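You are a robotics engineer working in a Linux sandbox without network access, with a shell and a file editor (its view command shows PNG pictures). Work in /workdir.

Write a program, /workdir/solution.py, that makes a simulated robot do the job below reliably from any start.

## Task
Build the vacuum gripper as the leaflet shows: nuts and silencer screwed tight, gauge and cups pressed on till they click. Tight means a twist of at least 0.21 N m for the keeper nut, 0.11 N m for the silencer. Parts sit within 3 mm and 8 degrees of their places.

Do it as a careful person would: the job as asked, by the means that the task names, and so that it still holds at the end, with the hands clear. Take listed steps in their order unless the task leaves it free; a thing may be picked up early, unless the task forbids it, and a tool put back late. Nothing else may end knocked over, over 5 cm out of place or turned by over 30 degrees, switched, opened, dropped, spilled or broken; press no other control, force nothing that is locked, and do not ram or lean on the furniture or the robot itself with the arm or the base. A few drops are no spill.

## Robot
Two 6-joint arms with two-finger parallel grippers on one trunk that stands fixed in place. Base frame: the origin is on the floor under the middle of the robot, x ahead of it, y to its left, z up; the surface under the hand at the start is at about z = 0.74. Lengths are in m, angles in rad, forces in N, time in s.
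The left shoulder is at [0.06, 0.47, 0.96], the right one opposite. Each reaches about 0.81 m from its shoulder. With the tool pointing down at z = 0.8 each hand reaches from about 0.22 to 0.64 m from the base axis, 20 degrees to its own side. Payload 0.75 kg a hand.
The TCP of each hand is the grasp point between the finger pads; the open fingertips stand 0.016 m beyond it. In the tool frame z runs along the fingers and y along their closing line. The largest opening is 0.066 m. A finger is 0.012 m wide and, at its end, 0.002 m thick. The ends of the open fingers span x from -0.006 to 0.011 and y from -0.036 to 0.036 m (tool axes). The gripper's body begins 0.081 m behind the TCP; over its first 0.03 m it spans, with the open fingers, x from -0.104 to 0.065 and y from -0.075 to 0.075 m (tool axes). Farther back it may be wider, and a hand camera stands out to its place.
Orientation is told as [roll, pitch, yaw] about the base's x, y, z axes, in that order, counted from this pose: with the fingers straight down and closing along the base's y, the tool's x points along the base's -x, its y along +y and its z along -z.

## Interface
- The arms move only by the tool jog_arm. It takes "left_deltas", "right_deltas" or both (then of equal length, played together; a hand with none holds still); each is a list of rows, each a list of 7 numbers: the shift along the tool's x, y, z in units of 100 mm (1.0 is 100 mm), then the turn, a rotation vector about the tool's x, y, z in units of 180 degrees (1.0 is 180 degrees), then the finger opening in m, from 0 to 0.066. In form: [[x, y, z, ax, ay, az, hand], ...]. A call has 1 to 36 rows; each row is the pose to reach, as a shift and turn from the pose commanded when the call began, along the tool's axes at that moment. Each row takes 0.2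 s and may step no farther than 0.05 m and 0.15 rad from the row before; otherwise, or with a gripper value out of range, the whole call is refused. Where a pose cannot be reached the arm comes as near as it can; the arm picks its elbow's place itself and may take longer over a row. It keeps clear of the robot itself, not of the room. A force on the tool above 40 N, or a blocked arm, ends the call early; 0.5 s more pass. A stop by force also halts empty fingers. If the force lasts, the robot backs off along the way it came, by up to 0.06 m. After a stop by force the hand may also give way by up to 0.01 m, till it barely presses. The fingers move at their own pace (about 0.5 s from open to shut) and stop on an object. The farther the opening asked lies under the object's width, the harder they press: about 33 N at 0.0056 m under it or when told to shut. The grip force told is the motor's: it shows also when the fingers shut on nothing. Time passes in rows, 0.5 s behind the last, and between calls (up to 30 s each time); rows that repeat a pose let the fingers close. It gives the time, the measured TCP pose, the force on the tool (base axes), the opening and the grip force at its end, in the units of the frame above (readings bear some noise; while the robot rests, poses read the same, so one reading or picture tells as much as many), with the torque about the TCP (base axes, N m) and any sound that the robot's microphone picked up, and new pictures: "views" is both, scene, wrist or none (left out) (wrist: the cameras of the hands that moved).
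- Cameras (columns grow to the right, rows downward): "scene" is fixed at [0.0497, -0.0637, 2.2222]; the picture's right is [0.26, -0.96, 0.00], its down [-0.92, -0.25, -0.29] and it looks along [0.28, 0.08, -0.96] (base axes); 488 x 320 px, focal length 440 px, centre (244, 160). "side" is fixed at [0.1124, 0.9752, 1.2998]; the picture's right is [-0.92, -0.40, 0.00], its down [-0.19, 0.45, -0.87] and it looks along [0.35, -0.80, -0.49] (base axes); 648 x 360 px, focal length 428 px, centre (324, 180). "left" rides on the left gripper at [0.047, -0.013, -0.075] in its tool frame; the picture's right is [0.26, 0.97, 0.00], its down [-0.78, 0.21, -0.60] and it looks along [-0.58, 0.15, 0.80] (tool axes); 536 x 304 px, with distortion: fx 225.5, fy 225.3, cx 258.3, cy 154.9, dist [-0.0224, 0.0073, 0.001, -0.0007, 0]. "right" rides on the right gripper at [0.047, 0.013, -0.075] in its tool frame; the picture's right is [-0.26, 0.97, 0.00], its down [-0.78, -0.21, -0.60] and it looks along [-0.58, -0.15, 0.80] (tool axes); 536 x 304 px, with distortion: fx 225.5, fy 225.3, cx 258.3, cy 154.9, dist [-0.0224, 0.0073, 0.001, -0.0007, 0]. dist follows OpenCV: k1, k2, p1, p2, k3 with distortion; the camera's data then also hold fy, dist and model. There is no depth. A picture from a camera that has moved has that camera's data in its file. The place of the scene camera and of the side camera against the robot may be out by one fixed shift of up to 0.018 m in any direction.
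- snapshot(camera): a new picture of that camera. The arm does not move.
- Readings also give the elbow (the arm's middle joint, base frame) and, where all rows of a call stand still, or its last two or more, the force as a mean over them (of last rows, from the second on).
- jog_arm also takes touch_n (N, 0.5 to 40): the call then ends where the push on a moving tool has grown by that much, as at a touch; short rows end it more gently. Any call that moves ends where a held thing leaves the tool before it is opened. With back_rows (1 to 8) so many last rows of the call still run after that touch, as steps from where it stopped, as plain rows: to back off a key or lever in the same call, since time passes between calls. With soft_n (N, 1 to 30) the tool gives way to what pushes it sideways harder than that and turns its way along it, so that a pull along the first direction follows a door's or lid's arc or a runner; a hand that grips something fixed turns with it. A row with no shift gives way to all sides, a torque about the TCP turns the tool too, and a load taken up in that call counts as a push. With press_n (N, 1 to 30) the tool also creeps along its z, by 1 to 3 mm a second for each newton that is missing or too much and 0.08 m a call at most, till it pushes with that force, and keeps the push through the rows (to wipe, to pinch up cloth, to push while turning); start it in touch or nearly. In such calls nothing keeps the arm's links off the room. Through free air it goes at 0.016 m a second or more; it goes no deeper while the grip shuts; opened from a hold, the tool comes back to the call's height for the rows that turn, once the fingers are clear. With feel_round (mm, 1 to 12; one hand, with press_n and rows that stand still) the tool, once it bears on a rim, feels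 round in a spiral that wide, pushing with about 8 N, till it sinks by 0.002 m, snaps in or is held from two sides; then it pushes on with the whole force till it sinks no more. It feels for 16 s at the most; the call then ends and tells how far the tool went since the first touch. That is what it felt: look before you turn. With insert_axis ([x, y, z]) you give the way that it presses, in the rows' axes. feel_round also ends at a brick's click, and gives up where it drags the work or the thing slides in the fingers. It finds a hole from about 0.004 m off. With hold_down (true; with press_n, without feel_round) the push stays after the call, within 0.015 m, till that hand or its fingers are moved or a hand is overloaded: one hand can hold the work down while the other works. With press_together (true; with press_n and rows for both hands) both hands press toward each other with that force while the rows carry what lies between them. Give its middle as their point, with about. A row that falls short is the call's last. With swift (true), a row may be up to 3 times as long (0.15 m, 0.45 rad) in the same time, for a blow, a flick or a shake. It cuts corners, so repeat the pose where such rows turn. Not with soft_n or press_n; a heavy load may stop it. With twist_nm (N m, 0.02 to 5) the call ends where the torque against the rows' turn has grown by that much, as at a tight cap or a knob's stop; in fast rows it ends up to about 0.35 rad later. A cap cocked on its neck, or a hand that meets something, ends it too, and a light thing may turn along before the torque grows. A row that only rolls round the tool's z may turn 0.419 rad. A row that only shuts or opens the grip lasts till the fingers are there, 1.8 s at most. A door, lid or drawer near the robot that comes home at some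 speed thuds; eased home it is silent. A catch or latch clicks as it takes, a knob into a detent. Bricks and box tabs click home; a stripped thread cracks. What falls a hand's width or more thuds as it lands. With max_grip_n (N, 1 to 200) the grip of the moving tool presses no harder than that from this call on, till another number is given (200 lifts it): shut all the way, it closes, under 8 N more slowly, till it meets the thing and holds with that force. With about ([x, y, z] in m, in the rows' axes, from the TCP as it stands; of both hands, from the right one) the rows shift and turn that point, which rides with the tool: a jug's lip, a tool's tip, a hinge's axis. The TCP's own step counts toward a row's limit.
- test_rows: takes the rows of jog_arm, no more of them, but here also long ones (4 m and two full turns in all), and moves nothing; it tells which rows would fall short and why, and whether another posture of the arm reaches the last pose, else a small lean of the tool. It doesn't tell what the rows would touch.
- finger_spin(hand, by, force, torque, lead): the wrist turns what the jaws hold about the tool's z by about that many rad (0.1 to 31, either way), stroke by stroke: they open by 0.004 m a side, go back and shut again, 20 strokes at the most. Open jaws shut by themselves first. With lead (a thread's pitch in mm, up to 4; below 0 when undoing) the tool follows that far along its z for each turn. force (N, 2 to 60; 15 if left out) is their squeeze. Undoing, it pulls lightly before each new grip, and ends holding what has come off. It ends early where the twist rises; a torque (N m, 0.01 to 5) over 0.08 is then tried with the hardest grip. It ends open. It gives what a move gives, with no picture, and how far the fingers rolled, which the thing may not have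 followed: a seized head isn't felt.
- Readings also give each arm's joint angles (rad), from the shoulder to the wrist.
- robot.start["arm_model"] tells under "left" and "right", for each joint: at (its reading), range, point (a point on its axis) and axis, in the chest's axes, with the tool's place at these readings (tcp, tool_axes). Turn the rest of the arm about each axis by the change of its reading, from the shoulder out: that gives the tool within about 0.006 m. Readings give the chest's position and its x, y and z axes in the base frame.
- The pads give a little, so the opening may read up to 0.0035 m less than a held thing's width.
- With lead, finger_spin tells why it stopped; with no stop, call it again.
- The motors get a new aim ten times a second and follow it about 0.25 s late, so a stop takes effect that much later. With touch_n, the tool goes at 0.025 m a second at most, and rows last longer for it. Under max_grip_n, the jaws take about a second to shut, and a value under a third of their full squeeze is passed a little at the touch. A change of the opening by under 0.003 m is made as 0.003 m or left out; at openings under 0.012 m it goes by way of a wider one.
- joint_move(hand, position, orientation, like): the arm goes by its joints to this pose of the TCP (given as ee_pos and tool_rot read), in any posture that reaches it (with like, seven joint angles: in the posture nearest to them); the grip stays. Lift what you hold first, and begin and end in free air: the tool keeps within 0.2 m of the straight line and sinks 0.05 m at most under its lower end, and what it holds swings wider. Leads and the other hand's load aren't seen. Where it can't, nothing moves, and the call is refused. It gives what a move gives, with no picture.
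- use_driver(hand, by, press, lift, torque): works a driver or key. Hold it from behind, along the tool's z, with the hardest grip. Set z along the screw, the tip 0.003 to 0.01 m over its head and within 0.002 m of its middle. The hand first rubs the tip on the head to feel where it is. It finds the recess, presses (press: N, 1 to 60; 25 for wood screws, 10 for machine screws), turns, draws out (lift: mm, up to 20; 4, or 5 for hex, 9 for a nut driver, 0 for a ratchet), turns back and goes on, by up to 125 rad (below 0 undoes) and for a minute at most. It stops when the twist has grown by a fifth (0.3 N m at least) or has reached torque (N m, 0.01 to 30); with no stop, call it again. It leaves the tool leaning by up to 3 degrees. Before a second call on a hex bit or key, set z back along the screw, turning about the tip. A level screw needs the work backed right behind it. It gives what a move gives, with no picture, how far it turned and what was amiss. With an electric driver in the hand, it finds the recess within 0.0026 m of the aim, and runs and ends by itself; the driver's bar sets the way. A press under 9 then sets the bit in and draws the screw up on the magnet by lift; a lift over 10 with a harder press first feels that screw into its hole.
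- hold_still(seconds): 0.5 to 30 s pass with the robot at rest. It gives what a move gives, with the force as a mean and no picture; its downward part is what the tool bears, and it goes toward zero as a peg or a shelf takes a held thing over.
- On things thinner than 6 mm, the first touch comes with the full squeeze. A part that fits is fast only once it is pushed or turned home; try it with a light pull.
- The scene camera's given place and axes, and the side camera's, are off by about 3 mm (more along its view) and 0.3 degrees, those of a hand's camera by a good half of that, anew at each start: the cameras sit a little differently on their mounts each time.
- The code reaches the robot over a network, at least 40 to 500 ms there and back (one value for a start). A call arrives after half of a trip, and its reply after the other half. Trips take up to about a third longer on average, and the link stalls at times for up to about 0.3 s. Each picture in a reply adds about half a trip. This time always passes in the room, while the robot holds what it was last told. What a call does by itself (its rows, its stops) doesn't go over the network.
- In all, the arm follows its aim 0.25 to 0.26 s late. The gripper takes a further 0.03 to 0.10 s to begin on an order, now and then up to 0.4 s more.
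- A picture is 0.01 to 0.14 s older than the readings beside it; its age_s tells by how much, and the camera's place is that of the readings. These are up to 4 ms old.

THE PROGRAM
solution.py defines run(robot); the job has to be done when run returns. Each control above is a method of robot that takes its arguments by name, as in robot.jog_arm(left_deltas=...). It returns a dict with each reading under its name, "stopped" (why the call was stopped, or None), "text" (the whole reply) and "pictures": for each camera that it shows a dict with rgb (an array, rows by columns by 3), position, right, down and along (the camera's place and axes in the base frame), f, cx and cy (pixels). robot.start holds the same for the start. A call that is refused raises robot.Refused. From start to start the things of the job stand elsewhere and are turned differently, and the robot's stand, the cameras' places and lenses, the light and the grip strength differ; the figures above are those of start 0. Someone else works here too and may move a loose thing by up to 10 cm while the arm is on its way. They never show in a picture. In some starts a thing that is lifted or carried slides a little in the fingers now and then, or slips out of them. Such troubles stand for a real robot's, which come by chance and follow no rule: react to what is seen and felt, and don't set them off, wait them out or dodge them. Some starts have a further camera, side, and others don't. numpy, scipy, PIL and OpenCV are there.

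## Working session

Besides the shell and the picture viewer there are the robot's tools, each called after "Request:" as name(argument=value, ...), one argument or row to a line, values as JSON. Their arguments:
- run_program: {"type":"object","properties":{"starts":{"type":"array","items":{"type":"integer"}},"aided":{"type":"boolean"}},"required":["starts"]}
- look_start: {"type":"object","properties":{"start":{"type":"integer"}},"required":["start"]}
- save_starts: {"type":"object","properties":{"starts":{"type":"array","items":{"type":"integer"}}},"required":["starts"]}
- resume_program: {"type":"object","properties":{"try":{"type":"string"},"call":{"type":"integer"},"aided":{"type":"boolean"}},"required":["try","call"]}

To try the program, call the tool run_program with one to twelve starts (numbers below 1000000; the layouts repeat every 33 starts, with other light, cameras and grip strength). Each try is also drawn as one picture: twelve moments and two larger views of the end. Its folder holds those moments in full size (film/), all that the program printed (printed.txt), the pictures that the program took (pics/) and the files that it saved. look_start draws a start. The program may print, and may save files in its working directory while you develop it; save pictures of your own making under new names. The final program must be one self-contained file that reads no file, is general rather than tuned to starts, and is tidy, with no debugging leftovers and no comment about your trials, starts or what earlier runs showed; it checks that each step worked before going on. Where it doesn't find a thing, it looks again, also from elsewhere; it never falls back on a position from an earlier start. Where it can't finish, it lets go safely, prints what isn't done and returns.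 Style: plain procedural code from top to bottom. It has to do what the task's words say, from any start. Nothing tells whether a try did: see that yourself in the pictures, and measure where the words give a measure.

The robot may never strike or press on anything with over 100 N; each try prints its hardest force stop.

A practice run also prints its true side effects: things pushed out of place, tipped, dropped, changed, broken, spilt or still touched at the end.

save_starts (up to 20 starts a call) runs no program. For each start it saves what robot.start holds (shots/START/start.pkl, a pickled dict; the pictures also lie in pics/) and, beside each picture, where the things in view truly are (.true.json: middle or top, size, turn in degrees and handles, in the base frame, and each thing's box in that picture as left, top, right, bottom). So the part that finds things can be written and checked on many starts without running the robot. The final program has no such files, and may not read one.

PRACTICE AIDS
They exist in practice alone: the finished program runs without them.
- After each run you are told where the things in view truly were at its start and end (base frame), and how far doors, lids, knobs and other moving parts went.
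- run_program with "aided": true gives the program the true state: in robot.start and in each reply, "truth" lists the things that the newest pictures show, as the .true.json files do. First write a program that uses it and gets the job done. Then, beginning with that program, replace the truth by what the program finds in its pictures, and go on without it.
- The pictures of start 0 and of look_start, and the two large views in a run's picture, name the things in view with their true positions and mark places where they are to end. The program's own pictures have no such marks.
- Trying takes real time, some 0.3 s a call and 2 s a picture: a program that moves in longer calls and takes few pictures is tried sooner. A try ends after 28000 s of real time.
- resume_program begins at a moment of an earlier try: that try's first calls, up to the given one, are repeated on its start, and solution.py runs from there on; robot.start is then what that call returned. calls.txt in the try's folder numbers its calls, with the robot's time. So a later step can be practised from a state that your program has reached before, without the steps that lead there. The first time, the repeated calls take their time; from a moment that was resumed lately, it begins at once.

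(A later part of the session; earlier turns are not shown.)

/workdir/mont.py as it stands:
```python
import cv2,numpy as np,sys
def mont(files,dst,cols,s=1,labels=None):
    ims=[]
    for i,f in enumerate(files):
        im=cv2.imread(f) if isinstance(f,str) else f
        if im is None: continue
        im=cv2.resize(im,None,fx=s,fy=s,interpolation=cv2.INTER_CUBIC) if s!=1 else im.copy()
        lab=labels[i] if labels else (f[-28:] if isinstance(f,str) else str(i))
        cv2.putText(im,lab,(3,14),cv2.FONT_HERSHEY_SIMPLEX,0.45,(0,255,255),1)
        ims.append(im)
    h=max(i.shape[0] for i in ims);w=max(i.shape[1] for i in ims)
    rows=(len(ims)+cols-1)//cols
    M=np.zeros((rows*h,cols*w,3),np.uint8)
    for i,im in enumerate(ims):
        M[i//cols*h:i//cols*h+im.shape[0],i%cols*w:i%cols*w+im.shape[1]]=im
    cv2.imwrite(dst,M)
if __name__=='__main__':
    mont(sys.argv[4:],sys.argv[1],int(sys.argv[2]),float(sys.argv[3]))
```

Request:
run_program(
  starts=[512,513,514,515,516,517,518,519,520,521,522,523],
)

```text
start 512: the program ran to its end; ended at 1904 s after 1081 calls; force stops 0; side effects: none; picture: runs/036_start512/film.png
truly, at the start (base frame, m): bronze filter middle [0.464, 0.409, 0.755], turned -61.0 degrees; cup stem middle [0.308, 0.231, 0.765], turned 118.0 degrees; bronze filter middle [0.554, 0.285, 0.747], turned 180.0 degrees; cup stem middle [0.293, 0.379, 0.765], turned -8.0 degrees; bronze filter middle [0.433, 0.587, 0.755], turned -113.0 degrees; cup stem middle [0.589, 0.149, 0.765], turned -58.0 degrees; bronze filter middle [0.655, 0.376, 0.755], turned -82.0 degrees; cup stem middle [0.319, 0.069, 0.765], turned -59.0 degrees; keeper bar middle [0.365, -0.177, 0.745], turned -84.0 degrees; keeper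 bar middle [0.286, -0.121, 0.745], turned 95.0 degrees; ejector cartridge middle [0.378, 0.202, 0.756], turned 10.0 degrees; bellows cup middle [0.554, -0.232, 0.758], turned 145.0 degrees; bellows cup middle [0.487, -0.102, 0.758], turned 136.0 degrees; bellows cup middle [0.676, -0.169, 0.758], turned 31.0 degrees; bellows cup middle [0.467, -0.207, 0.758], turned -94.0 degrees; keeper nut middle [0.586, -0.301, 0.75], turned 70.0 degrees
truly, at the end (base frame, m): bronze filter middle [0.525, 0.03, 0.787], turned 21.0 degrees; cup stem middle [0.525, 0.03, 0.811], turned -111.0 degrees; bronze filter middle [0.444, 0.03, 0.787], turned 86.0 degrees; cup stem middle [0.445, 0.17, 0.811], turned -35.0 degrees; bronze filter middle [0.525, 0.17, 0.787], turned -161.0 degrees; cup stem middle [0.445, 0.03, 0.811], turned -67.0 degrees; bronze filter middle [0.445, 0.17, 0.787], turned -29.0 degrees; cup stem middle [0.525, 0.17, 0.811], turned -49.0 degrees; keeper bar middle [0.445, 0.101, 0.795], turned 90.0 degrees; keeper bar middle [0.525, 0.099, 0.795], turned 90.0 degrees; ejector cartridge middle [0.485, -0.018, 0.788], turned 142.0 degrees; bellows cup middle [0.525, 0.17, 0.844], turned -151.0 degrees; bellows cup middle [0.445, 0.03, 0.844], turned 98.0 degrees; bellows cup middle [0.525, 0.03, 0.844], turned 56.0 degrees; bellows cup middle [0.445, 0.17, 0.844], turned -40.0 degrees; keeper nut middle [0.445, 0.1, 0.81], turned -5.0 degrees
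Trying again: the filter is not as it was seen.
Trying again: the bar is not seen.
Trying again: the bar has moved.
The vacuum gripper is built.

start 513: the program ran to its end; ended at 2040 s after 1200 calls; force stops 1, the hardest at 40 N; side effects: none; picture: runs/036_start513/film.png
truly, at the start (base frame, m): bronze filter middle [0.503, 0.181, 0.747], turned 180.0 degrees; cup stem middle [0.477, 0.275, 0.765], turned -9.0 degrees; bronze filter middle [0.382, 0.238, 0.755], turned -82.0 degrees; cup stem middle [0.597, 0.489, 0.765], turned 97.0 degrees; bronze filter middle [0.314, 0.031, 0.755], turned 169.0 degrees; cup stem middle [0.739, 0.375, 0.765], turned 135.0 degrees; bronze filter middle [0.694, 0.386, 0.755], turned -168.0 degrees; cup stem middle [0.422, 0.13, 0.765], turned 0.0 degrees; keeper bar middle [0.444, -0.276, 0.745], turned -93.0 degrees; keeper bar middle [0.365, -0.342, 0.745], turned -77.0 degrees; ejector cartridge middle [0.361, -0.019, 0.756], turned 3.0 degrees; bellows cup middle [0.636, -0.49, 0.758], turned 73.0 degrees; bellows cup middle [0.741, -0.312, 0.758], turned -29.0 degrees; bellows cup middle [0.65, -0.208, 0.758], turned -54.0 degrees; bellows cup middle [0.575, -0.366, 0.758], turned 30.0 degrees; keeper nut middle [0.361, -0.195, 0.75], turned -179.0 degrees
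truly, at the end (base frame, m): bronze filter middle [0.495, -0.07, 0.787], turned 70.0 degrees; cup stem middle [0.575, -0.07, 0.811], turned -13.0 degrees; bronze filter middle [0.495, 0.07, 0.787], turned -36.0 degrees; cup stem middle [0.574, 0.07, 0.811], turned 21.0 degrees; bronze filter middle [0.575, -0.07, 0.787], turned -176.0 degrees; cup stem middle [0.494, -0.07, 0.811], turned 99.0 degrees; bronze filter middle [0.575, 0.07, 0.787], turned 172.0 degrees; cup stem middle [0.495, 0.069, 0.811], turned -41.0 degrees; keeper bar middle [0.574, 0.0, 0.795], turned -90.0 degrees; keeper bar middle [0.495, 0.0, 0.795], turned 89.0 degrees; ejector cartridge middle [0.535, -0.118, 0.788], turned -16.0 degrees; bellows cup middle [0.494, -0.07, 0.844], turned 117.0 degrees; bellows cup middle [0.495, 0.069, 0.844], turned 10.0 degrees; bellows cup middle [0.575, -0.07, 0.844], turned -70.0 degrees; bellows cup middle [0.574, 0.07, 0.844], turned 95.0 degrees; keeper nut middle [0.495, 0.0, 0.81], turned 35.0 degrees
Trying again: the filter is not as it was seen.
The vacuum gripper is built.

start 514: the program ran to its end; ended at 1881 s after 920 calls; force stops 0; side effects: none; picture: runs/036_start514/film.png
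truly, at the start (base frame, m): bronze filter middle [0.562, 0.229, 0.755], turned -131.0 degrees; cup stem middle [0.444, 0.42, 0.765], turned 0.0 degrees; bronze filter middle [0.635, 0.352, 0.755], turned -132.0 degrees; cup stem middle [0.551, 0.18, 0.765], turned -85.0 degrees; bronze filter middle [0.234, 0.315, 0.755], turned -161.0 degrees; cup stem middle [0.243, 0.101, 0.765], turned -21.0 degrees; bronze filter middle [0.384, 0.39, 0.755], turned 121.0 degrees; cup stem middle [0.312, 0.117, 0.765], turned 3.0 degrees; keeper bar middle [0.346, -0.304, 0.745], turned 93.0 degrees; keeper bar middle [0.259, -0.209, 0.745], turned -101.0 degrees; ejector cartridge middle [0.584, 0.306, 0.756], turned 153.0 degrees; bellows cup middle [0.408, -0.453, 0.758], turned -169.0 degrees; bellows cup middle [0.448, -0.244, 0.758], turned 58.0 degrees; bellows cup middle [0.433, -0.142, 0.758], turned 107.0 degrees; bellows cup middle [0.504, -0.336, 0.758], turned -143.0 degrees; keeper nut middle [0.529, -0.139, 0.75], turned 115.0 degrees
truly, at the end (base frame, m): bronze filter middle [0.394, 0.12, 0.787], turned -92.0 degrees; cup stem middle [0.475, 0.12, 0.811], turned -31.0 degrees; bronze filter middle [0.475, -0.02, 0.787], turned -140.0 degrees; cup stem middle [0.394, 0.12, 0.811], turned -133.0 degrees; bronze filter middle [0.395, -0.02, 0.787], turned -46.0 degrees; cup stem middle [0.394, -0.02, 0.811], turned -101.0 degrees; bronze filter middle [0.475, 0.12, 0.787], turned 94.0 degrees; cup stem middle [0.475, -0.02, 0.811], turned -37.0 degrees; keeper bar middle [0.474, 0.051, 0.795], turned -90.0 degrees; keeper bar middle [0.395, 0.049, 0.795], turned -90.0 degrees; ejector cartridge middle [0.435, -0.068, 0.788], turned 125.0 degrees; bellows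 cup middle [0.394, 0.12, 0.844], turned -2.0 degrees; bellows cup middle [0.475, -0.02, 0.844], turned 125.0 degrees; bellows cup middle [0.394, -0.02, 0.844], turned 59.0 degrees; bellows cup middle [0.475, 0.12, 0.844], turned 134.0 degrees; keeper nut middle [0.395, 0.05, 0.81], turned 49.0 degrees
Trying again: the bar is not as it was seen.
Trying again: the fingers did not close on the gauge.
The vacuum gripper is built.

start 515: the program ran to its end; ended at 1679 s after 1025 calls; force stops 1, the hardest at 40 N; side effects: none; picture: runs/036_start515/film.png
truly, at the start (base frame, m): bronze filter middle [0.497, 0.358, 0.755], turned 172.0 degrees; cup stem middle [0.334, 0.325, 0.765], turned 116.0 degrees; bronze filter middle [0.323, 0.413, 0.755], turned 87.0 degrees; cup stem middle [0.627, 0.151, 0.765], turned 167.0 degrees; bronze filter middle [0.45, 0.488, 0.755], turned -135.0 degrees; cup stem middle [0.407, 0.244, 0.765], turned 145.0 degrees; bronze filter middle [0.608, -0.006, 0.755], turned -129.0 degrees; cup stem middle [0.376, 0.391, 0.765], turned 66.0 degrees; keeper bar middle [0.586, -0.351, 0.745], turned 100.0 degrees; keeper bar middle [0.339, -0.294, 0.745], turned -120.0 degrees; ejector cartridge middle [0.668, 0.346, 0.756], turned -27.0 degrees; bellows cup middle [0.47, -0.312, 0.758], turned -87.0 degrees; bellows cup middle [0.393, -0.458, 0.758], turned 31.0 degrees; bellows cup middle [0.471, -0.224, 0.758], turned -52.0 degrees; bellows cup middle [0.594, -0.124, 0.758], turned 54.0 degrees; keeper nut middle [0.578, -0.512, 0.75], turned -100.0 degrees
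truly, at the end (base frame, m): bronze filter middle [0.445, 0.069, 0.787], turned 140.0 degrees; cup stem middle [0.445, -0.07, 0.811], turned -153.0 degrees; bronze filter middle [0.445, -0.07, 0.787], turned 142.0 degrees; cup stem middle [0.525, 0.069, 0.811], turned 166.0 degrees; bronze filter middle [0.525, -0.071, 0.787], turned -58.0 degrees; cup stem middle [0.525, -0.071, 0.811], turned -102.0 degrees; bronze filter middle [0.525, 0.069, 0.787], turned 130.0 degrees; cup stem middle [0.444, 0.07, 0.811], turned 34.0 degrees; keeper bar middle [0.525, -0.001, 0.795], turned 90.0 degrees; keeper bar middle [0.445, 0.0, 0.795], turned -89.0 degrees; ejector cartridge middle [0.484, -0.119, 0.788], turned -20.0 degrees; bellows cup middle [0.444, 0.07, 0.844], turned 67.0 degrees; bellows cup middle [0.445, -0.07, 0.844], turned 145.0 degrees; bellows cup middle [0.525, -0.071, 0.844], turned -92.0 degrees; bellows cup middle [0.525, 0.069, 0.844], turned 133.0 degrees; keeper nut middle [0.445, 0.0, 0.81], turned -67.0 degrees
Trying again: the fingers did not close on the gauge.
The vacuum gripper is built.

start 516: the program ran to its end; ended at 1793 s after 925 calls; force stops 0; side effects: none; picture: runs/036_start516/film.png
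truly, at the start (base frame, m): bronze filter middle [0.324, 0.406, 0.755], turned -5.0 degrees; cup stem middle [0.398, 0.523, 0.765], turned 166.0 degrees; bronze filter middle [0.347, 0.347, 0.755], turned 147.0 degrees; cup stem middle [0.266, 0.197, 0.765], turned 65.0 degrees; bronze filter middle [0.554, 0.072, 0.755], turned 109.0 degrees; cup stem middle [0.574, 0.491, 0.765], turned 107.0 degrees; bronze filter middle [0.389, 0.472, 0.755], turned -137.0 degrees; cup stem middle [0.453, 0.319, 0.765], turned -37.0 degrees; keeper bar middle [0.355, -0.287, 0.745], turned -93.0 degrees; keeper bar middle [0.267, -0.176, 0.745], turned -80.0 degrees; ejector cartridge middle [0.406, 0.579, 0.756], turned -159.0 degrees; bellows cup middle [0.501, -0.249, 0.758], turned 158.0 degrees; bellows cup middle [0.545, -0.034, 0.758], turned 27.0 degrees; bellows cup middle [0.447, -0.326, 0.758], turned 77.0 degrees; bellows cup middle [0.621, -0.236, 0.758], turned -145.0 degrees; keeper nut middle [0.492, -0.39, 0.75], turned 120.0 degrees
truly, at the end (base frame, m): bronze filter middle [0.394, 0.12, 0.787], turned -37.0 degrees; cup stem middle [0.475, 0.12, 0.811], turned 135.0 degrees; bronze filter middle [0.475, 0.12, 0.787], turned 128.0 degrees; cup stem middle [0.394, -0.02, 0.811], turned 135.0 degrees; bronze filter middle [0.475, -0.02, 0.787], turned 98.0 degrees; cup stem middle [0.475, -0.021, 0.811], turned 11.0 degrees; bronze filter middle [0.395, -0.02, 0.787], turned 88.0 degrees; cup stem middle [0.394, 0.121, 0.811], turned -62.0 degrees; keeper bar middle [0.395, 0.051, 0.795], turned 90.0 degrees; keeper bar middle [0.475, 0.05, 0.795], turned -91.0 degrees; bellows cup middle [0.394, -0.02, 0.844], turned -175.0 degrees; bellows cup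 middle [0.475, -0.021, 0.844], turned 114.0 degrees; bellows cup middle [0.475, 0.12, 0.844], turned -20.0 degrees; bellows cup middle [0.394, 0.121, 0.844], turned -148.0 degrees; keeper nut middle [0.394, 0.05, 0.81], turned -166.0 degrees; keeper nut middle [0.474, 0.05, 0.81], turned -143.0 degrees
Trying again: the fingers did not close on the gauge.
The vacuum gripper is built.

start 517: the program ran to its end; ended at 1700 s after 1051 calls; force stops 1, the hardest at 42 N; side effects: none; picture: runs/036_start517/film.png
truly, at the start (base frame, m): bronze filter middle [0.471, 0.329, 0.755], turned 159.0 degrees; cup stem middle [0.407, 0.188, 0.765], turned 46.0 degrees; bronze filter middle [0.628, 0.188, 0.755], turned 108.0 degrees; cup stem middle [0.558, 0.055, 0.765], turned 22.0 degrees; bronze filter middle [0.568, 0.134, 0.755], turned -105.0 degrees; cup stem middle [0.308, -0.062, 0.765], turned -149.0 degrees; bronze filter middle [0.452, 0.285, 0.755], turned -40.0 degrees; cup stem middle [0.584, 0.234, 0.765], turned -4.0 degrees; keeper bar middle [0.34, -0.452, 0.745], turned 60.0 degrees; keeper bar middle [0.298, -0.281, 0.745], turned 34.0 degrees; ejector cartridge middle [0.317, 0.14, 0.756], turned 147.0 degrees; bellows cup middle [0.575, -0.064, 0.758], turned -24.0 degrees; bellows cup middle [0.58, -0.187, 0.758], turned -1.0 degrees; bellows cup middle [0.663, -0.509, 0.758], turned 57.0 degrees; bellows cup middle [0.455, -0.333, 0.758], turned -59.0 degrees; keeper nut middle [0.459, -0.548, 0.75], turned 106.0 degrees
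truly, at the end (base frame, m): bronze filter middle [0.395, 0.019, 0.787], turned 105.0 degrees; cup stem middle [0.395, 0.02, 0.811], turned 44.0 degrees; bronze filter middle [0.395, -0.12, 0.787], turned 90.0 degrees; cup stem middle [0.395, -0.12, 0.811], turned -1.0 degrees; bronze filter middle [0.475, 0.02, 0.787], turned -125.0 degrees; cup stem middle [0.475, -0.12, 0.811], turned -127.0 degrees; bronze filter middle [0.475, -0.121, 0.787], turned 149.0 degrees; cup stem middle [0.475, 0.02, 0.811], turned -27.0 degrees; keeper bar middle [0.475, -0.05, 0.795], turned -90.0 degrees; keeper bar middle [0.395, -0.05, 0.795], turned 90.0 degrees; ejector cartridge middle [0.435, -0.168, 0.788], turned 17.0 degrees; bellows cup middle [0.395, 0.02, 0.844], turned -100.0 degrees; bellows cup middle [0.395, -0.12, 0.844], turned -4.0 degrees; bellows cup middle [0.475, 0.02, 0.844], turned 121.0 degrees; bellows cup middle [0.475, -0.12, 0.844], turned -38.0 degrees; keeper nut middle [0.395, -0.05, 0.81], turned -105.0 degrees
Trying again: the bar does not go into its place.
Trying again: the bar does not go into its place.
Trying again: the bar does not go into its place.
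Trying again: the bar slipped.
Trying again: the bar slipped.
Trying again: the bar does not go into its place.
The vacuum gripper is built.

start 518: the program ran to its end; ended at 1636 s after 1002 calls; force stops 0; side effects: none; picture: runs/036_start518/film.png
truly, at the start (base frame, m): bronze filter middle [0.51, 0.368, 0.755], turned 94.0 degrees; cup stem middle [0.37, 0.169, 0.765], turned 53.0 degrees; bronze filter middle [0.442, 0.209, 0.755], turned -27.0 degrees; cup stem middle [0.33, 0.086, 0.765], turned -102.0 degrees; bronze filter middle [0.316, 0.161, 0.755], turned -144.0 degrees; cup stem middle [0.511, 0.117, 0.765], turned -75.0 degrees; bronze filter middle [0.305, 0.016, 0.755], turned 164.0 degrees; cup stem middle [0.37, 0.299, 0.765], turned -35.0 degrees; keeper bar middle [0.406, -0.414, 0.745], turned 96.0 degrees; keeper bar middle [0.305, -0.192, 0.745], turned 99.0 degrees; ejector cartridge middle [0.613, -0.157, 0.756], turned -166.0 degrees; bellows cup middle [0.603, -0.494, 0.758], turned 114.0 degrees; bellows cup middle [0.549, -0.376, 0.758], turned -178.0 degrees; bellows cup middle [0.33, -0.554, 0.758], turned -125.0 degrees; bellows cup middle [0.684, -0.379, 0.758], turned 32.0 degrees; keeper nut middle [0.411, -0.286, 0.75], turned 80.0 degrees
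truly, at the end (base frame, m): bronze filter middle [0.445, -0.17, 0.787], turned 23.0 degrees; cup stem middle [0.525, -0.17, 0.811], turned 101.0 degrees; bronze filter middle [0.445, -0.03, 0.787], turned 6.0 degrees; cup stem middle [0.525, -0.03, 0.811], turned -122.0 degrees; bronze filter middle [0.525, -0.17, 0.787], turned -149.0 degrees; cup stem middle [0.445, -0.03, 0.811], turned -111.0 degrees; bronze filter middle [0.525, -0.03, 0.787], turned 101.0 degrees; cup stem middle [0.444, -0.17, 0.811], turned -98.0 degrees; keeper bar middle [0.525, -0.1, 0.795], turned -90.0 degrees; keeper bar middle [0.445, -0.1, 0.795], turned 90.0 degrees; ejector cartridge middle [0.485, -0.218, 0.788], turned -135.0 degrees; bellows cup middle [0.525, -0.17, 0.844], turned 150.0 degrees; bellows cup middle [0.445, -0.03, 0.844], turned -129.0 degrees; bellows cup middle [0.444, -0.17, 0.844], turned -69.0 degrees; bellows cup middle [0.525, -0.03, 0.844], turned 68.0 degrees; keeper nut middle [0.445, -0.101, 0.81], turned 128.0 degrees
The vacuum gripper is built.

start 519: the program ran to its end; ended at 1958 s after 1032 calls; force stops 0; side effects: none; picture: runs/036_start519/film.png
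truly, at the start (base frame, m): bronze filter middle [0.431, 0.261, 0.755], turned 125.0 degrees; cup stem middle [0.334, 0.293, 0.765], turned 50.0 degrees; bronze filter middle [0.315, 0.03, 0.755], turned 138.0 degrees; cup stem middle [0.49, 0.436, 0.765], turned 68.0 degrees; bronze filter middle [0.297, 0.237, 0.755], turned -115.0 degrees; cup stem middle [0.666, 0.447, 0.765], turned 86.0 degrees; bronze filter middle [0.456, 0.295, 0.755], turned -6.0 degrees; cup stem middle [0.409, 0.419, 0.765], turned -16.0 degrees; keeper bar middle [0.402, -0.224, 0.745], turned -92.0 degrees; keeper bar middle [0.32, -0.182, 0.745], turned -73.0 degrees; ejector cartridge middle [0.395, 0.05, 0.756], turned -36.0 degrees; bellows cup middle [0.649, -0.309, 0.758], turned -70.0 degrees; bellows cup middle [0.518, -0.191, 0.758], turned 78.0 degrees; bellows cup middle [0.594, -0.17, 0.758], turned 30.0 degrees; bellows cup middle [0.6, -0.042, 0.758], turned -150.0 degrees; keeper nut middle [0.489, -0.258, 0.75], turned -13.0 degrees
truly, at the end (base frame, m): bronze filter middle [0.446, -0.02, 0.787], turned 163.0 degrees; cup stem middle [0.446, -0.02, 0.811], turned 156.0 degrees; bronze filter middle [0.525, 0.12, 0.787], turned 160.0 degrees; cup stem middle [0.526, -0.02, 0.811], turned -93.0 degrees; bronze filter middle [0.444, 0.12, 0.787], turned -123.0 degrees; cup stem middle [0.524, 0.12, 0.811], turned 49.0 degrees; bronze filter middle [0.525, -0.02, 0.787], turned 74.0 degrees; cup stem middle [0.444, 0.119, 0.811], turned -59.0 degrees; keeper bar middle [0.445, 0.049, 0.795], turned -90.0 degrees; keeper bar middle [0.525, 0.05, 0.795], turned -89.0 degrees; ejector cartridge middle [0.486, -0.068, 0.788], turned -118.0 degrees; bellows cup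 middle [0.526, -0.02, 0.844], turned -21.0 degrees; bellows cup middle [0.524, 0.12, 0.844], turned 133.0 degrees; bellows cup middle [0.446, -0.02, 0.844], turned 40.0 degrees; bellows cup middle [0.444, 0.119, 0.844], turned -111.0 degrees; keeper nut middle [0.445, 0.05, 0.81], turned -71.0 degrees
Trying again: the bar does not go into its place.
The vacuum gripper is built.

start 520: the program ran to its end; ended at 1475 s after 1075 calls; force stops 3, the hardest at 40 N; side effects: none; picture: runs/036_start520/film.png
truly, at the start (base frame, m): bronze filter middle [0.623, 0.103, 0.755], turned 155.0 degrees; cup stem middle [0.468, 0.213, 0.765], turned 101.0 degrees; bronze filter middle [0.415, 0.197, 0.755], turned -109.0 degrees; cup stem middle [0.508, 0.27, 0.765], turned -69.0 degrees; bronze filter middle [0.664, 0.395, 0.755], turned -58.0 degrees; cup stem middle [0.309, -0.003, 0.765], turned -144.0 degrees; bronze filter middle [0.636, -0.101, 0.755], turned -7.0 degrees; cup stem middle [0.353, 0.395, 0.765], turned -122.0 degrees; keeper bar middle [0.455, -0.374, 0.745], turned -107.0 degrees; keeper bar middle [0.316, -0.335, 0.745], turned -78.0 degrees; ejector cartridge middle [0.278, 0.078, 0.756], turned 107.0 degrees; bellows cup middle [0.764, -0.298, 0.758], turned 130.0 degrees; bellows cup middle [0.557, -0.223, 0.758], turned 75.0 degrees; bellows cup middle [0.471, -0.198, 0.758], turned -59.0 degrees; bellows cup middle [0.285, -0.077, 0.758], turned 174.0 degrees; keeper nut middle [0.632, -0.278, 0.75], turned 108.0 degrees
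truly, at the end (base frame, m): bronze filter middle [0.623, 0.103, 0.755], turned 155.0 degrees; cup stem middle [0.468, 0.213, 0.765], turned 101.0 degrees; bronze filter middle [0.415, 0.197, 0.755], turned -109.0 degrees; cup stem middle [0.508, 0.27, 0.765], turned -69.0 degrees; bronze filter middle [0.524, 0.056, 0.789], turned -94.0 degrees; cup stem middle [0.309, -0.003, 0.765], turned -144.0 degrees; bronze filter middle [0.521, -0.083, 0.793], turned 32.0 degrees; cup stem middle [0.353, 0.395, 0.765], turned -122.0 degrees; keeper bar middle [0.455, -0.374, 0.745], turned -107.0 degrees; keeper bar middle [0.316, -0.335, 0.745], turned -78.0 degrees; ejector cartridge middle [0.479, -0.13, 0.796], turned 157.0 degrees; bellows cup middle [0.764, -0.298, 0.758], turned 130.0 degrees; bellows cup middle [0.557, -0.223, 0.758], turned 75.0 degrees; bellows cup middle [0.471, -0.198, 0.758], turned -59.0 degrees; bellows cup middle [0.285, -0.077, 0.758], turned 174.0 degrees; keeper nut middle [0.632, -0.278, 0.75], turned 108.0 degrees
Trying again: the cartridge is held up over its place.
Trying again: the cartridge slipped.
Trying again: the cartridge slipped.
Trying again: the cartridge is held up over its place.
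Trying again: the cartridge slipped.
Trying again: the cartridge slipped.
Trying again: the cartridge slipped.
Trying again: the cartridge slipped.
Trying again: the filter slipped.
Trying again: the filter slipped.
Trying again: the filter slipped.
Trying again: the filter cannot be seated as it lies in the hand.
Trying again: the filter slipped.
Trying again: the filter slipped.
Trying again: the filter slipped.
Trying again: the filter slipped.
Not fitted: filter, filter, filter, stem, stem, stem, stem, bar, bar, nut, nut, gauge, silencer, cup, cup, cup, cup.

start 521: the program ran to its end; ended at 1725 s after 1035 calls; force stops 1, the hardest at 40 N; side effects: none; picture: runs/036_start521/film.png
truly, at the start (base frame, m): bronze filter middle [0.695, 0.292, 0.755], turned -170.0 degrees; cup stem middle [0.414, 0.448, 0.765], turned -75.0 degrees; bronze filter middle [0.511, 0.282, 0.755], turned 46.0 degrees; cup stem middle [0.286, 0.128, 0.765], turned -59.0 degrees; bronze filter middle [0.513, 0.368, 0.755], turned -117.0 degrees; cup stem middle [0.428, 0.374, 0.765], turned 168.0 degrees; bronze filter middle [0.552, 0.552, 0.755], turned 100.0 degrees; cup stem middle [0.615, 0.129, 0.765], turned 121.0 degrees; keeper bar middle [0.413, -0.235, 0.745], turned -94.0 degrees; keeper bar middle [0.324, -0.261, 0.745], turned -85.0 degrees; ejector cartridge middle [0.359, 0.223, 0.756], turned 163.0 degrees; bellows cup middle [0.599, -0.243, 0.758], turned -63.0 degrees; bellows cup middle [0.723, -0.42, 0.758], turned -166.0 degrees; bellows cup middle [0.333, -0.008, 0.758], turned 2.0 degrees; bellows cup middle [0.602, -0.111, 0.758], turned 175.0 degrees; keeper nut middle [0.717, -0.245, 0.75], turned 155.0 degrees
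truly, at the end (base frame, m): bronze filter middle [0.445, -0.02, 0.787], turned -147.0 degrees; cup stem middle [0.444, 0.12, 0.811], turned -115.0 degrees; bronze filter middle [0.525, -0.021, 0.787], turned 131.0 degrees; cup stem middle [0.525, 0.12, 0.811], turned 11.0 degrees; bronze filter middle [0.444, 0.12, 0.787], turned -146.0 degrees; cup stem middle [0.525, -0.02, 0.811], turned 5.0 degrees; bronze filter middle [0.525, 0.12, 0.787], turned 53.0 degrees; cup stem middle [0.445, -0.02, 0.811], turned 67.0 degrees; keeper bar middle [0.445, 0.05, 0.795], turned 90.0 degrees; keeper bar middle [0.525, 0.05, 0.795], turned -90.0 degrees; ejector cartridge middle [0.485, -0.068, 0.788], turned 40.0 degrees; bellows cup middle [0.444, 0.12, 0.844], turned -99.0 degrees; bellows cup middle [0.525, -0.02, 0.844], turned -137.0 degrees; bellows cup middle [0.525, 0.12, 0.844], turned 24.0 degrees; bellows cup middle [0.445, -0.02, 0.844], turned -148.0 degrees; keeper nut middle [0.445, 0.05, 0.81], turned 177.0 degrees
Trying again: the stem is not as it was seen.
The vacuum gripper is built.

start 522: the program ran to its end; ended at 1852 s after 1190 calls; force stops 1, the hardest at 40 N; side effects: none; picture: runs/036_start522/film.png
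truly, at the start (base frame, m): bronze filter middle [0.648, 0.316, 0.755], turned -153.0 degrees; cup stem middle [0.389, 0.491, 0.765], turned -165.0 degrees; bronze filter middle [0.711, 0.53, 0.755], turned 81.0 degrees; cup stem middle [0.453, 0.419, 0.765], turned -68.0 degrees; bronze filter middle [0.311, 0.142, 0.755], turned -12.0 degrees; cup stem middle [0.362, 0.241, 0.765], turned -116.0 degrees; bronze filter middle [0.263, 0.282, 0.755], turned -36.0 degrees; cup stem middle [0.694, 0.354, 0.765], turned 62.0 degrees; keeper bar middle [0.345, 0.008, 0.745], turned -74.0 degrees; keeper bar middle [0.37, -0.385, 0.745], turned 8.0 degrees; ejector cartridge middle [0.612, 0.213, 0.756], turned 84.0 degrees; bellows cup middle [0.439, -0.199, 0.758], turned 90.0 degrees; bellows cup middle [0.494, -0.282, 0.758], turned -172.0 degrees; bellows cup middle [0.507, -0.383, 0.758], turned 167.0 degrees; bellows cup middle [0.655, -0.23, 0.758], turned 4.0 degrees; keeper nut middle [0.411, -0.138, 0.75], turned 79.0 degrees
truly, at the end (base frame, m): bronze filter middle [0.524, 0.03, 0.787], turned 168.0 degrees; cup stem middle [0.445, 0.169, 0.811], turned 152.0 degrees; bronze filter middle [0.445, 0.029, 0.787], turned 48.0 degrees; cup stem middle [0.525, 0.169, 0.811], turned -95.0 degrees; bronze filter middle [0.525, 0.169, 0.787], turned 4.0 degrees; cup stem middle [0.445, 0.029, 0.811], turned 179.0 degrees; bronze filter middle [0.445, 0.169, 0.787], turned -63.0 degrees; cup stem middle [0.524, 0.03, 0.811], turned 48.0 degrees; keeper bar middle [0.525, 0.099, 0.795], turned -91.0 degrees; keeper bar middle [0.445, 0.099, 0.795], turned 90.0 degrees; ejector cartridge middle [0.484, -0.019, 0.788], turned 40.0 degrees; bellows cup middle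 [0.445, 0.169, 0.844], turned 140.0 degrees; bellows cup middle [0.445, 0.029, 0.844], turned -93.0 degrees; bellows cup middle [0.525, 0.169, 0.844], turned -115.0 degrees; bellows cup middle [0.524, 0.03, 0.844], turned -1.0 degrees; keeper nut middle [0.525, 0.099, 0.81], turned 117.0 degrees
Trying again: the bar does not go into its place.
Trying again: the bar does not go into its place.
Trying again: the bar does not go into its place.
Trying again: the bar does not go into its place.
The vacuum gripper is built.

start 523: the program ran to its end; ended at 1990 s after 1050 calls; force stops 0; side effects: none; picture: runs/036_start523/film.png
truly, at the start (base frame, m): bronze filter middle [0.463, 0.495, 0.755], turned 80.0 degrees; cup stem middle [0.454, 0.356, 0.765], turned -49.0 degrees; bronze filter middle [0.648, 0.286, 0.755], turned -129.0 degrees; cup stem middle [0.313, 0.17, 0.765], turned 83.0 degrees; bronze filter middle [0.606, 0.161, 0.755], turned 28.0 degrees; cup stem middle [0.648, 0.371, 0.765], turned 63.0 degrees; bronze filter middle [0.329, 0.077, 0.755], turned -131.0 degrees; cup stem middle [0.5, 0.274, 0.765], turned -128.0 degrees; keeper bar middle [0.414, -0.303, 0.745], turned -77.0 degrees; keeper bar middle [0.303, -0.147, 0.745], turned -109.0 degrees; bellows cup middle [0.642, -0.39, 0.758], turned -146.0 degrees; bellows cup middle [0.531, -0.276, 0.758], turned -156.0 degrees; bellows cup middle [0.537, -0.18, 0.758], turned -41.0 degrees; bellows cup middle [0.595, -0.077, 0.758], turned 126.0 degrees; keeper nut middle [0.495, -0.38, 0.75], turned -18.0 degrees; keeper nut middle [0.384, -0.117, 0.75], turned -8.0 degrees
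truly, at the end (base frame, m): bronze filter middle [0.525, -0.02, 0.787], turned 173.0 degrees; cup stem middle [0.445, 0.12, 0.811], turned -70.0 degrees; bronze filter middle [0.445, 0.119, 0.787], turned 179.0 degrees; cup stem middle [0.525, -0.02, 0.811], turned 47.0 degrees; bronze filter middle [0.445, -0.02, 0.787], turned -15.0 degrees; cup stem middle [0.445, -0.02, 0.811], turned 23.0 degrees; bronze filter middle [0.525, 0.12, 0.787], turned -114.0 degrees; cup stem middle [0.525, 0.12, 0.811], turned -147.0 degrees; keeper bar middle [0.445, 0.05, 0.795], turned 90.0 degrees; keeper bar middle [0.525, 0.05, 0.795], turned -90.0 degrees; bellows cup middle [0.525, -0.02, 0.844], turned -80.0 degrees; bellows cup middle [0.525, 0.12, 0.844], turned -103.0 degrees; bellows cup middle [0.445, 0.12, 0.844], turned -94.0 degrees; bellows cup middle [0.445, -0.02, 0.844], turned 140.0 degrees; keeper nut middle [0.525, 0.049, 0.81], turned -158.0 degrees; keeper nut middle [0.445, 0.05, 0.81], turned -38.0 degrees
Trying again: the stem is not as it was seen.
The vacuum gripper is built.
```

```bash
cd /workdir && ls runs/036_start520/pics | grep png | sort -n | head -60 | sed 's/.png//' | tr '\n' ' '; python - <<'E'
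import cv2,glob,numpy as np,json,re
from mont import mont
F=sorted(glob.glob('runs/036_start520/pics/*.png'),key=lambda f:int(re.search(r'pics/(\d+)_',f)[1]))
F=[f for f in F if 'side' not in f and '000_' not in f][:15]
mont(F,'/tmp/m.png',3,0.95,[f.split('/')[-1] for f in F])
E
```

```text
000_left 000_right 000_scene 000_side 004_scene 007_left 009_left 012_left 014_left 019_right 021_right 024_right 026_right 030_scene 033_right 035_right 037_right 041_right 043_right 046_right 048_right 066_right 098_right 100_right 102_right 105_right 135_right 137_right 139_right 142_right 144_right 174_right 176_right 178_right 180_right 182_right 184_right 187_right 190_right 192_right 194_right 196_right 198_right 201_right 203_right 208_right 211_scene 213_right 215_right 217_right 220_right 223_right 228_right 231_scene 233_right 235_right 237_right 240_right 243_right 245_right 
```

View /tmp/m.png

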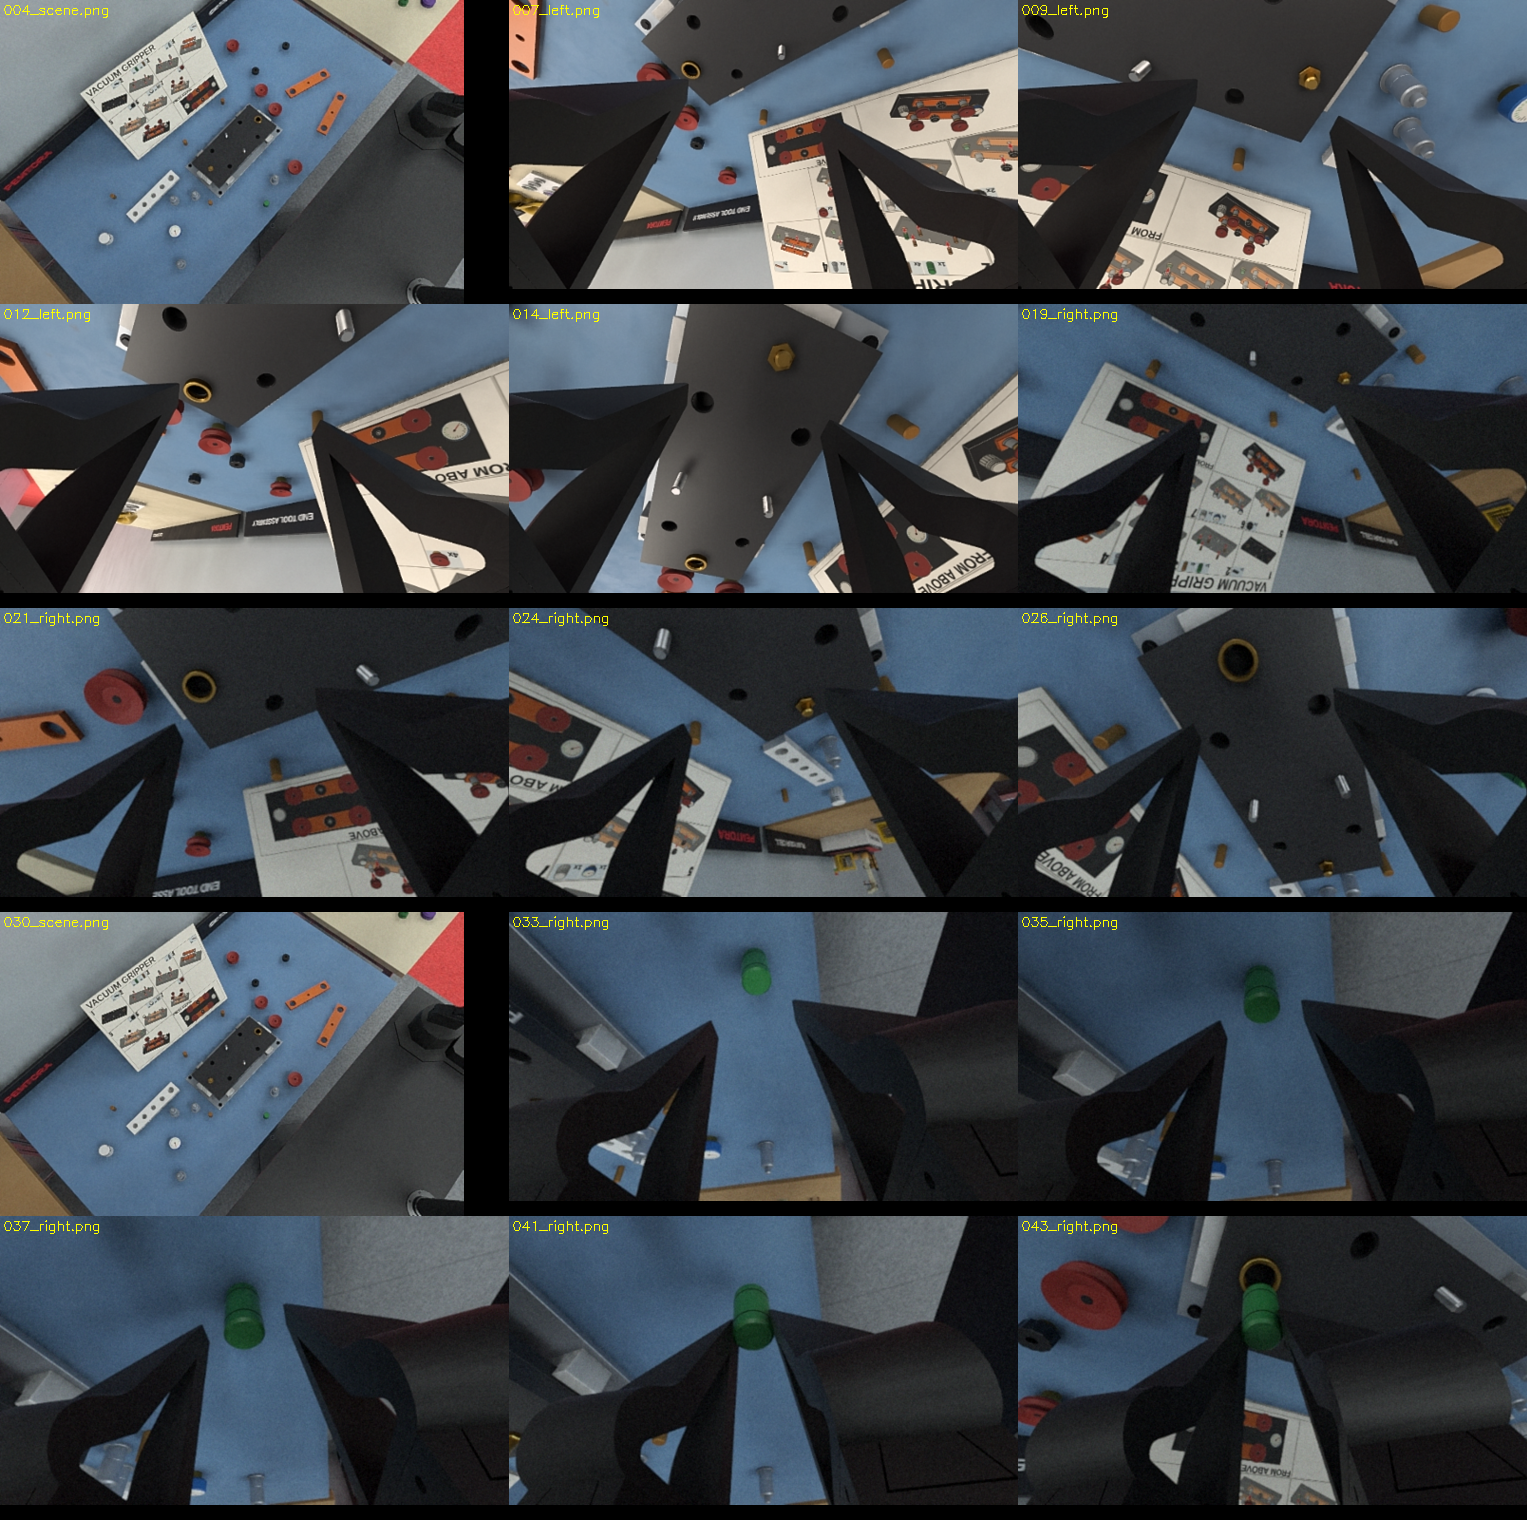

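```bash
cd /workdir; ls; ls runs | tail -30; wc -l src/*.py solution.py; cmp solution.py final_d.py && echo same; cat runs/036_start520/printed.txt
```

```text
__pycache__
blk.py
build.py
bundle.py
cal1.py
cal2.py
cal3.py
cal4.py
cal5.py
cal6.py
cal7.py
col1.py
col2.py
colours.pkl
core.py
dev.py
dev1.py
ds.py
ed.py
ev.py
exp.py
fake.py
final_a.py
final_b.py
final_c.py
final_d.py
geo.py
hooks.py
kin.py
lg.py
mc.py
mc2.py
mont.py
obs.py
op.py
peek.py
pics
pl.py
plates.pkl
plot.py
q.py
rc.py
redo.py
rep.py
runs
sh.py
shots
smoke.sh
sol_dev.py
solution.py
src
src_b
src_c
src_d
start0
sv.py
topple.py
tr.sh
up.py
v
vis.py
worlds.pkl
worlds.py
xlib.py
031_start452
032_start429
032_start435
032_start441
032_start452
033_start500
033_start501
033_start502
033_start503
033_start504
033_start505
033_start506
033_start507
033_start508
033_start509
033_start510
033_start511
035_start507
036_start512
036_start513
036_start514
036_start515
036_start516
036_start517
036_start518
036_start519
036_start520
036_start521
036_start522
036_start523
   184 src/a_base.py
   141 src/b_shapes.py
   210 src/c_edges.py
   102 src/ca_colour.py
   129 src/d_motion.py
   101 src/e_calibrate.py
   448 src/f_plan.py
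   275 src/g_survey.py
   178 src/h_handle.py
   270 src/i_fit.py
   193 src/j_job.py
  2218 solution.py
  4449 total
same
Trying again: the cartridge is held up over its place.
Trying again: the cartridge slipped.
Trying again: the cartridge slipped.
Trying again: the cartridge is held up over its place.
Trying again: the cartridge slipped.
Trying again: the cartridge slipped.
Trying again: the cartridge slipped.
Trying again: the cartridge slipped.
Trying again: the filter slipped.
Trying again: the filter slipped.
Trying again: the filter slipped.
Trying again: the filter cannot be seated as it lies in the hand.
Trying again: the filter slipped.
Trying again: the filter slipped.
Trying again: the filter slipped.
Trying again: the filter slipped.
Not fitted: filter, filter, filter, stem, stem, stem, stem, bar, bar, nut, nut, gauge, silencer, cup, cup, cup, cup.
```

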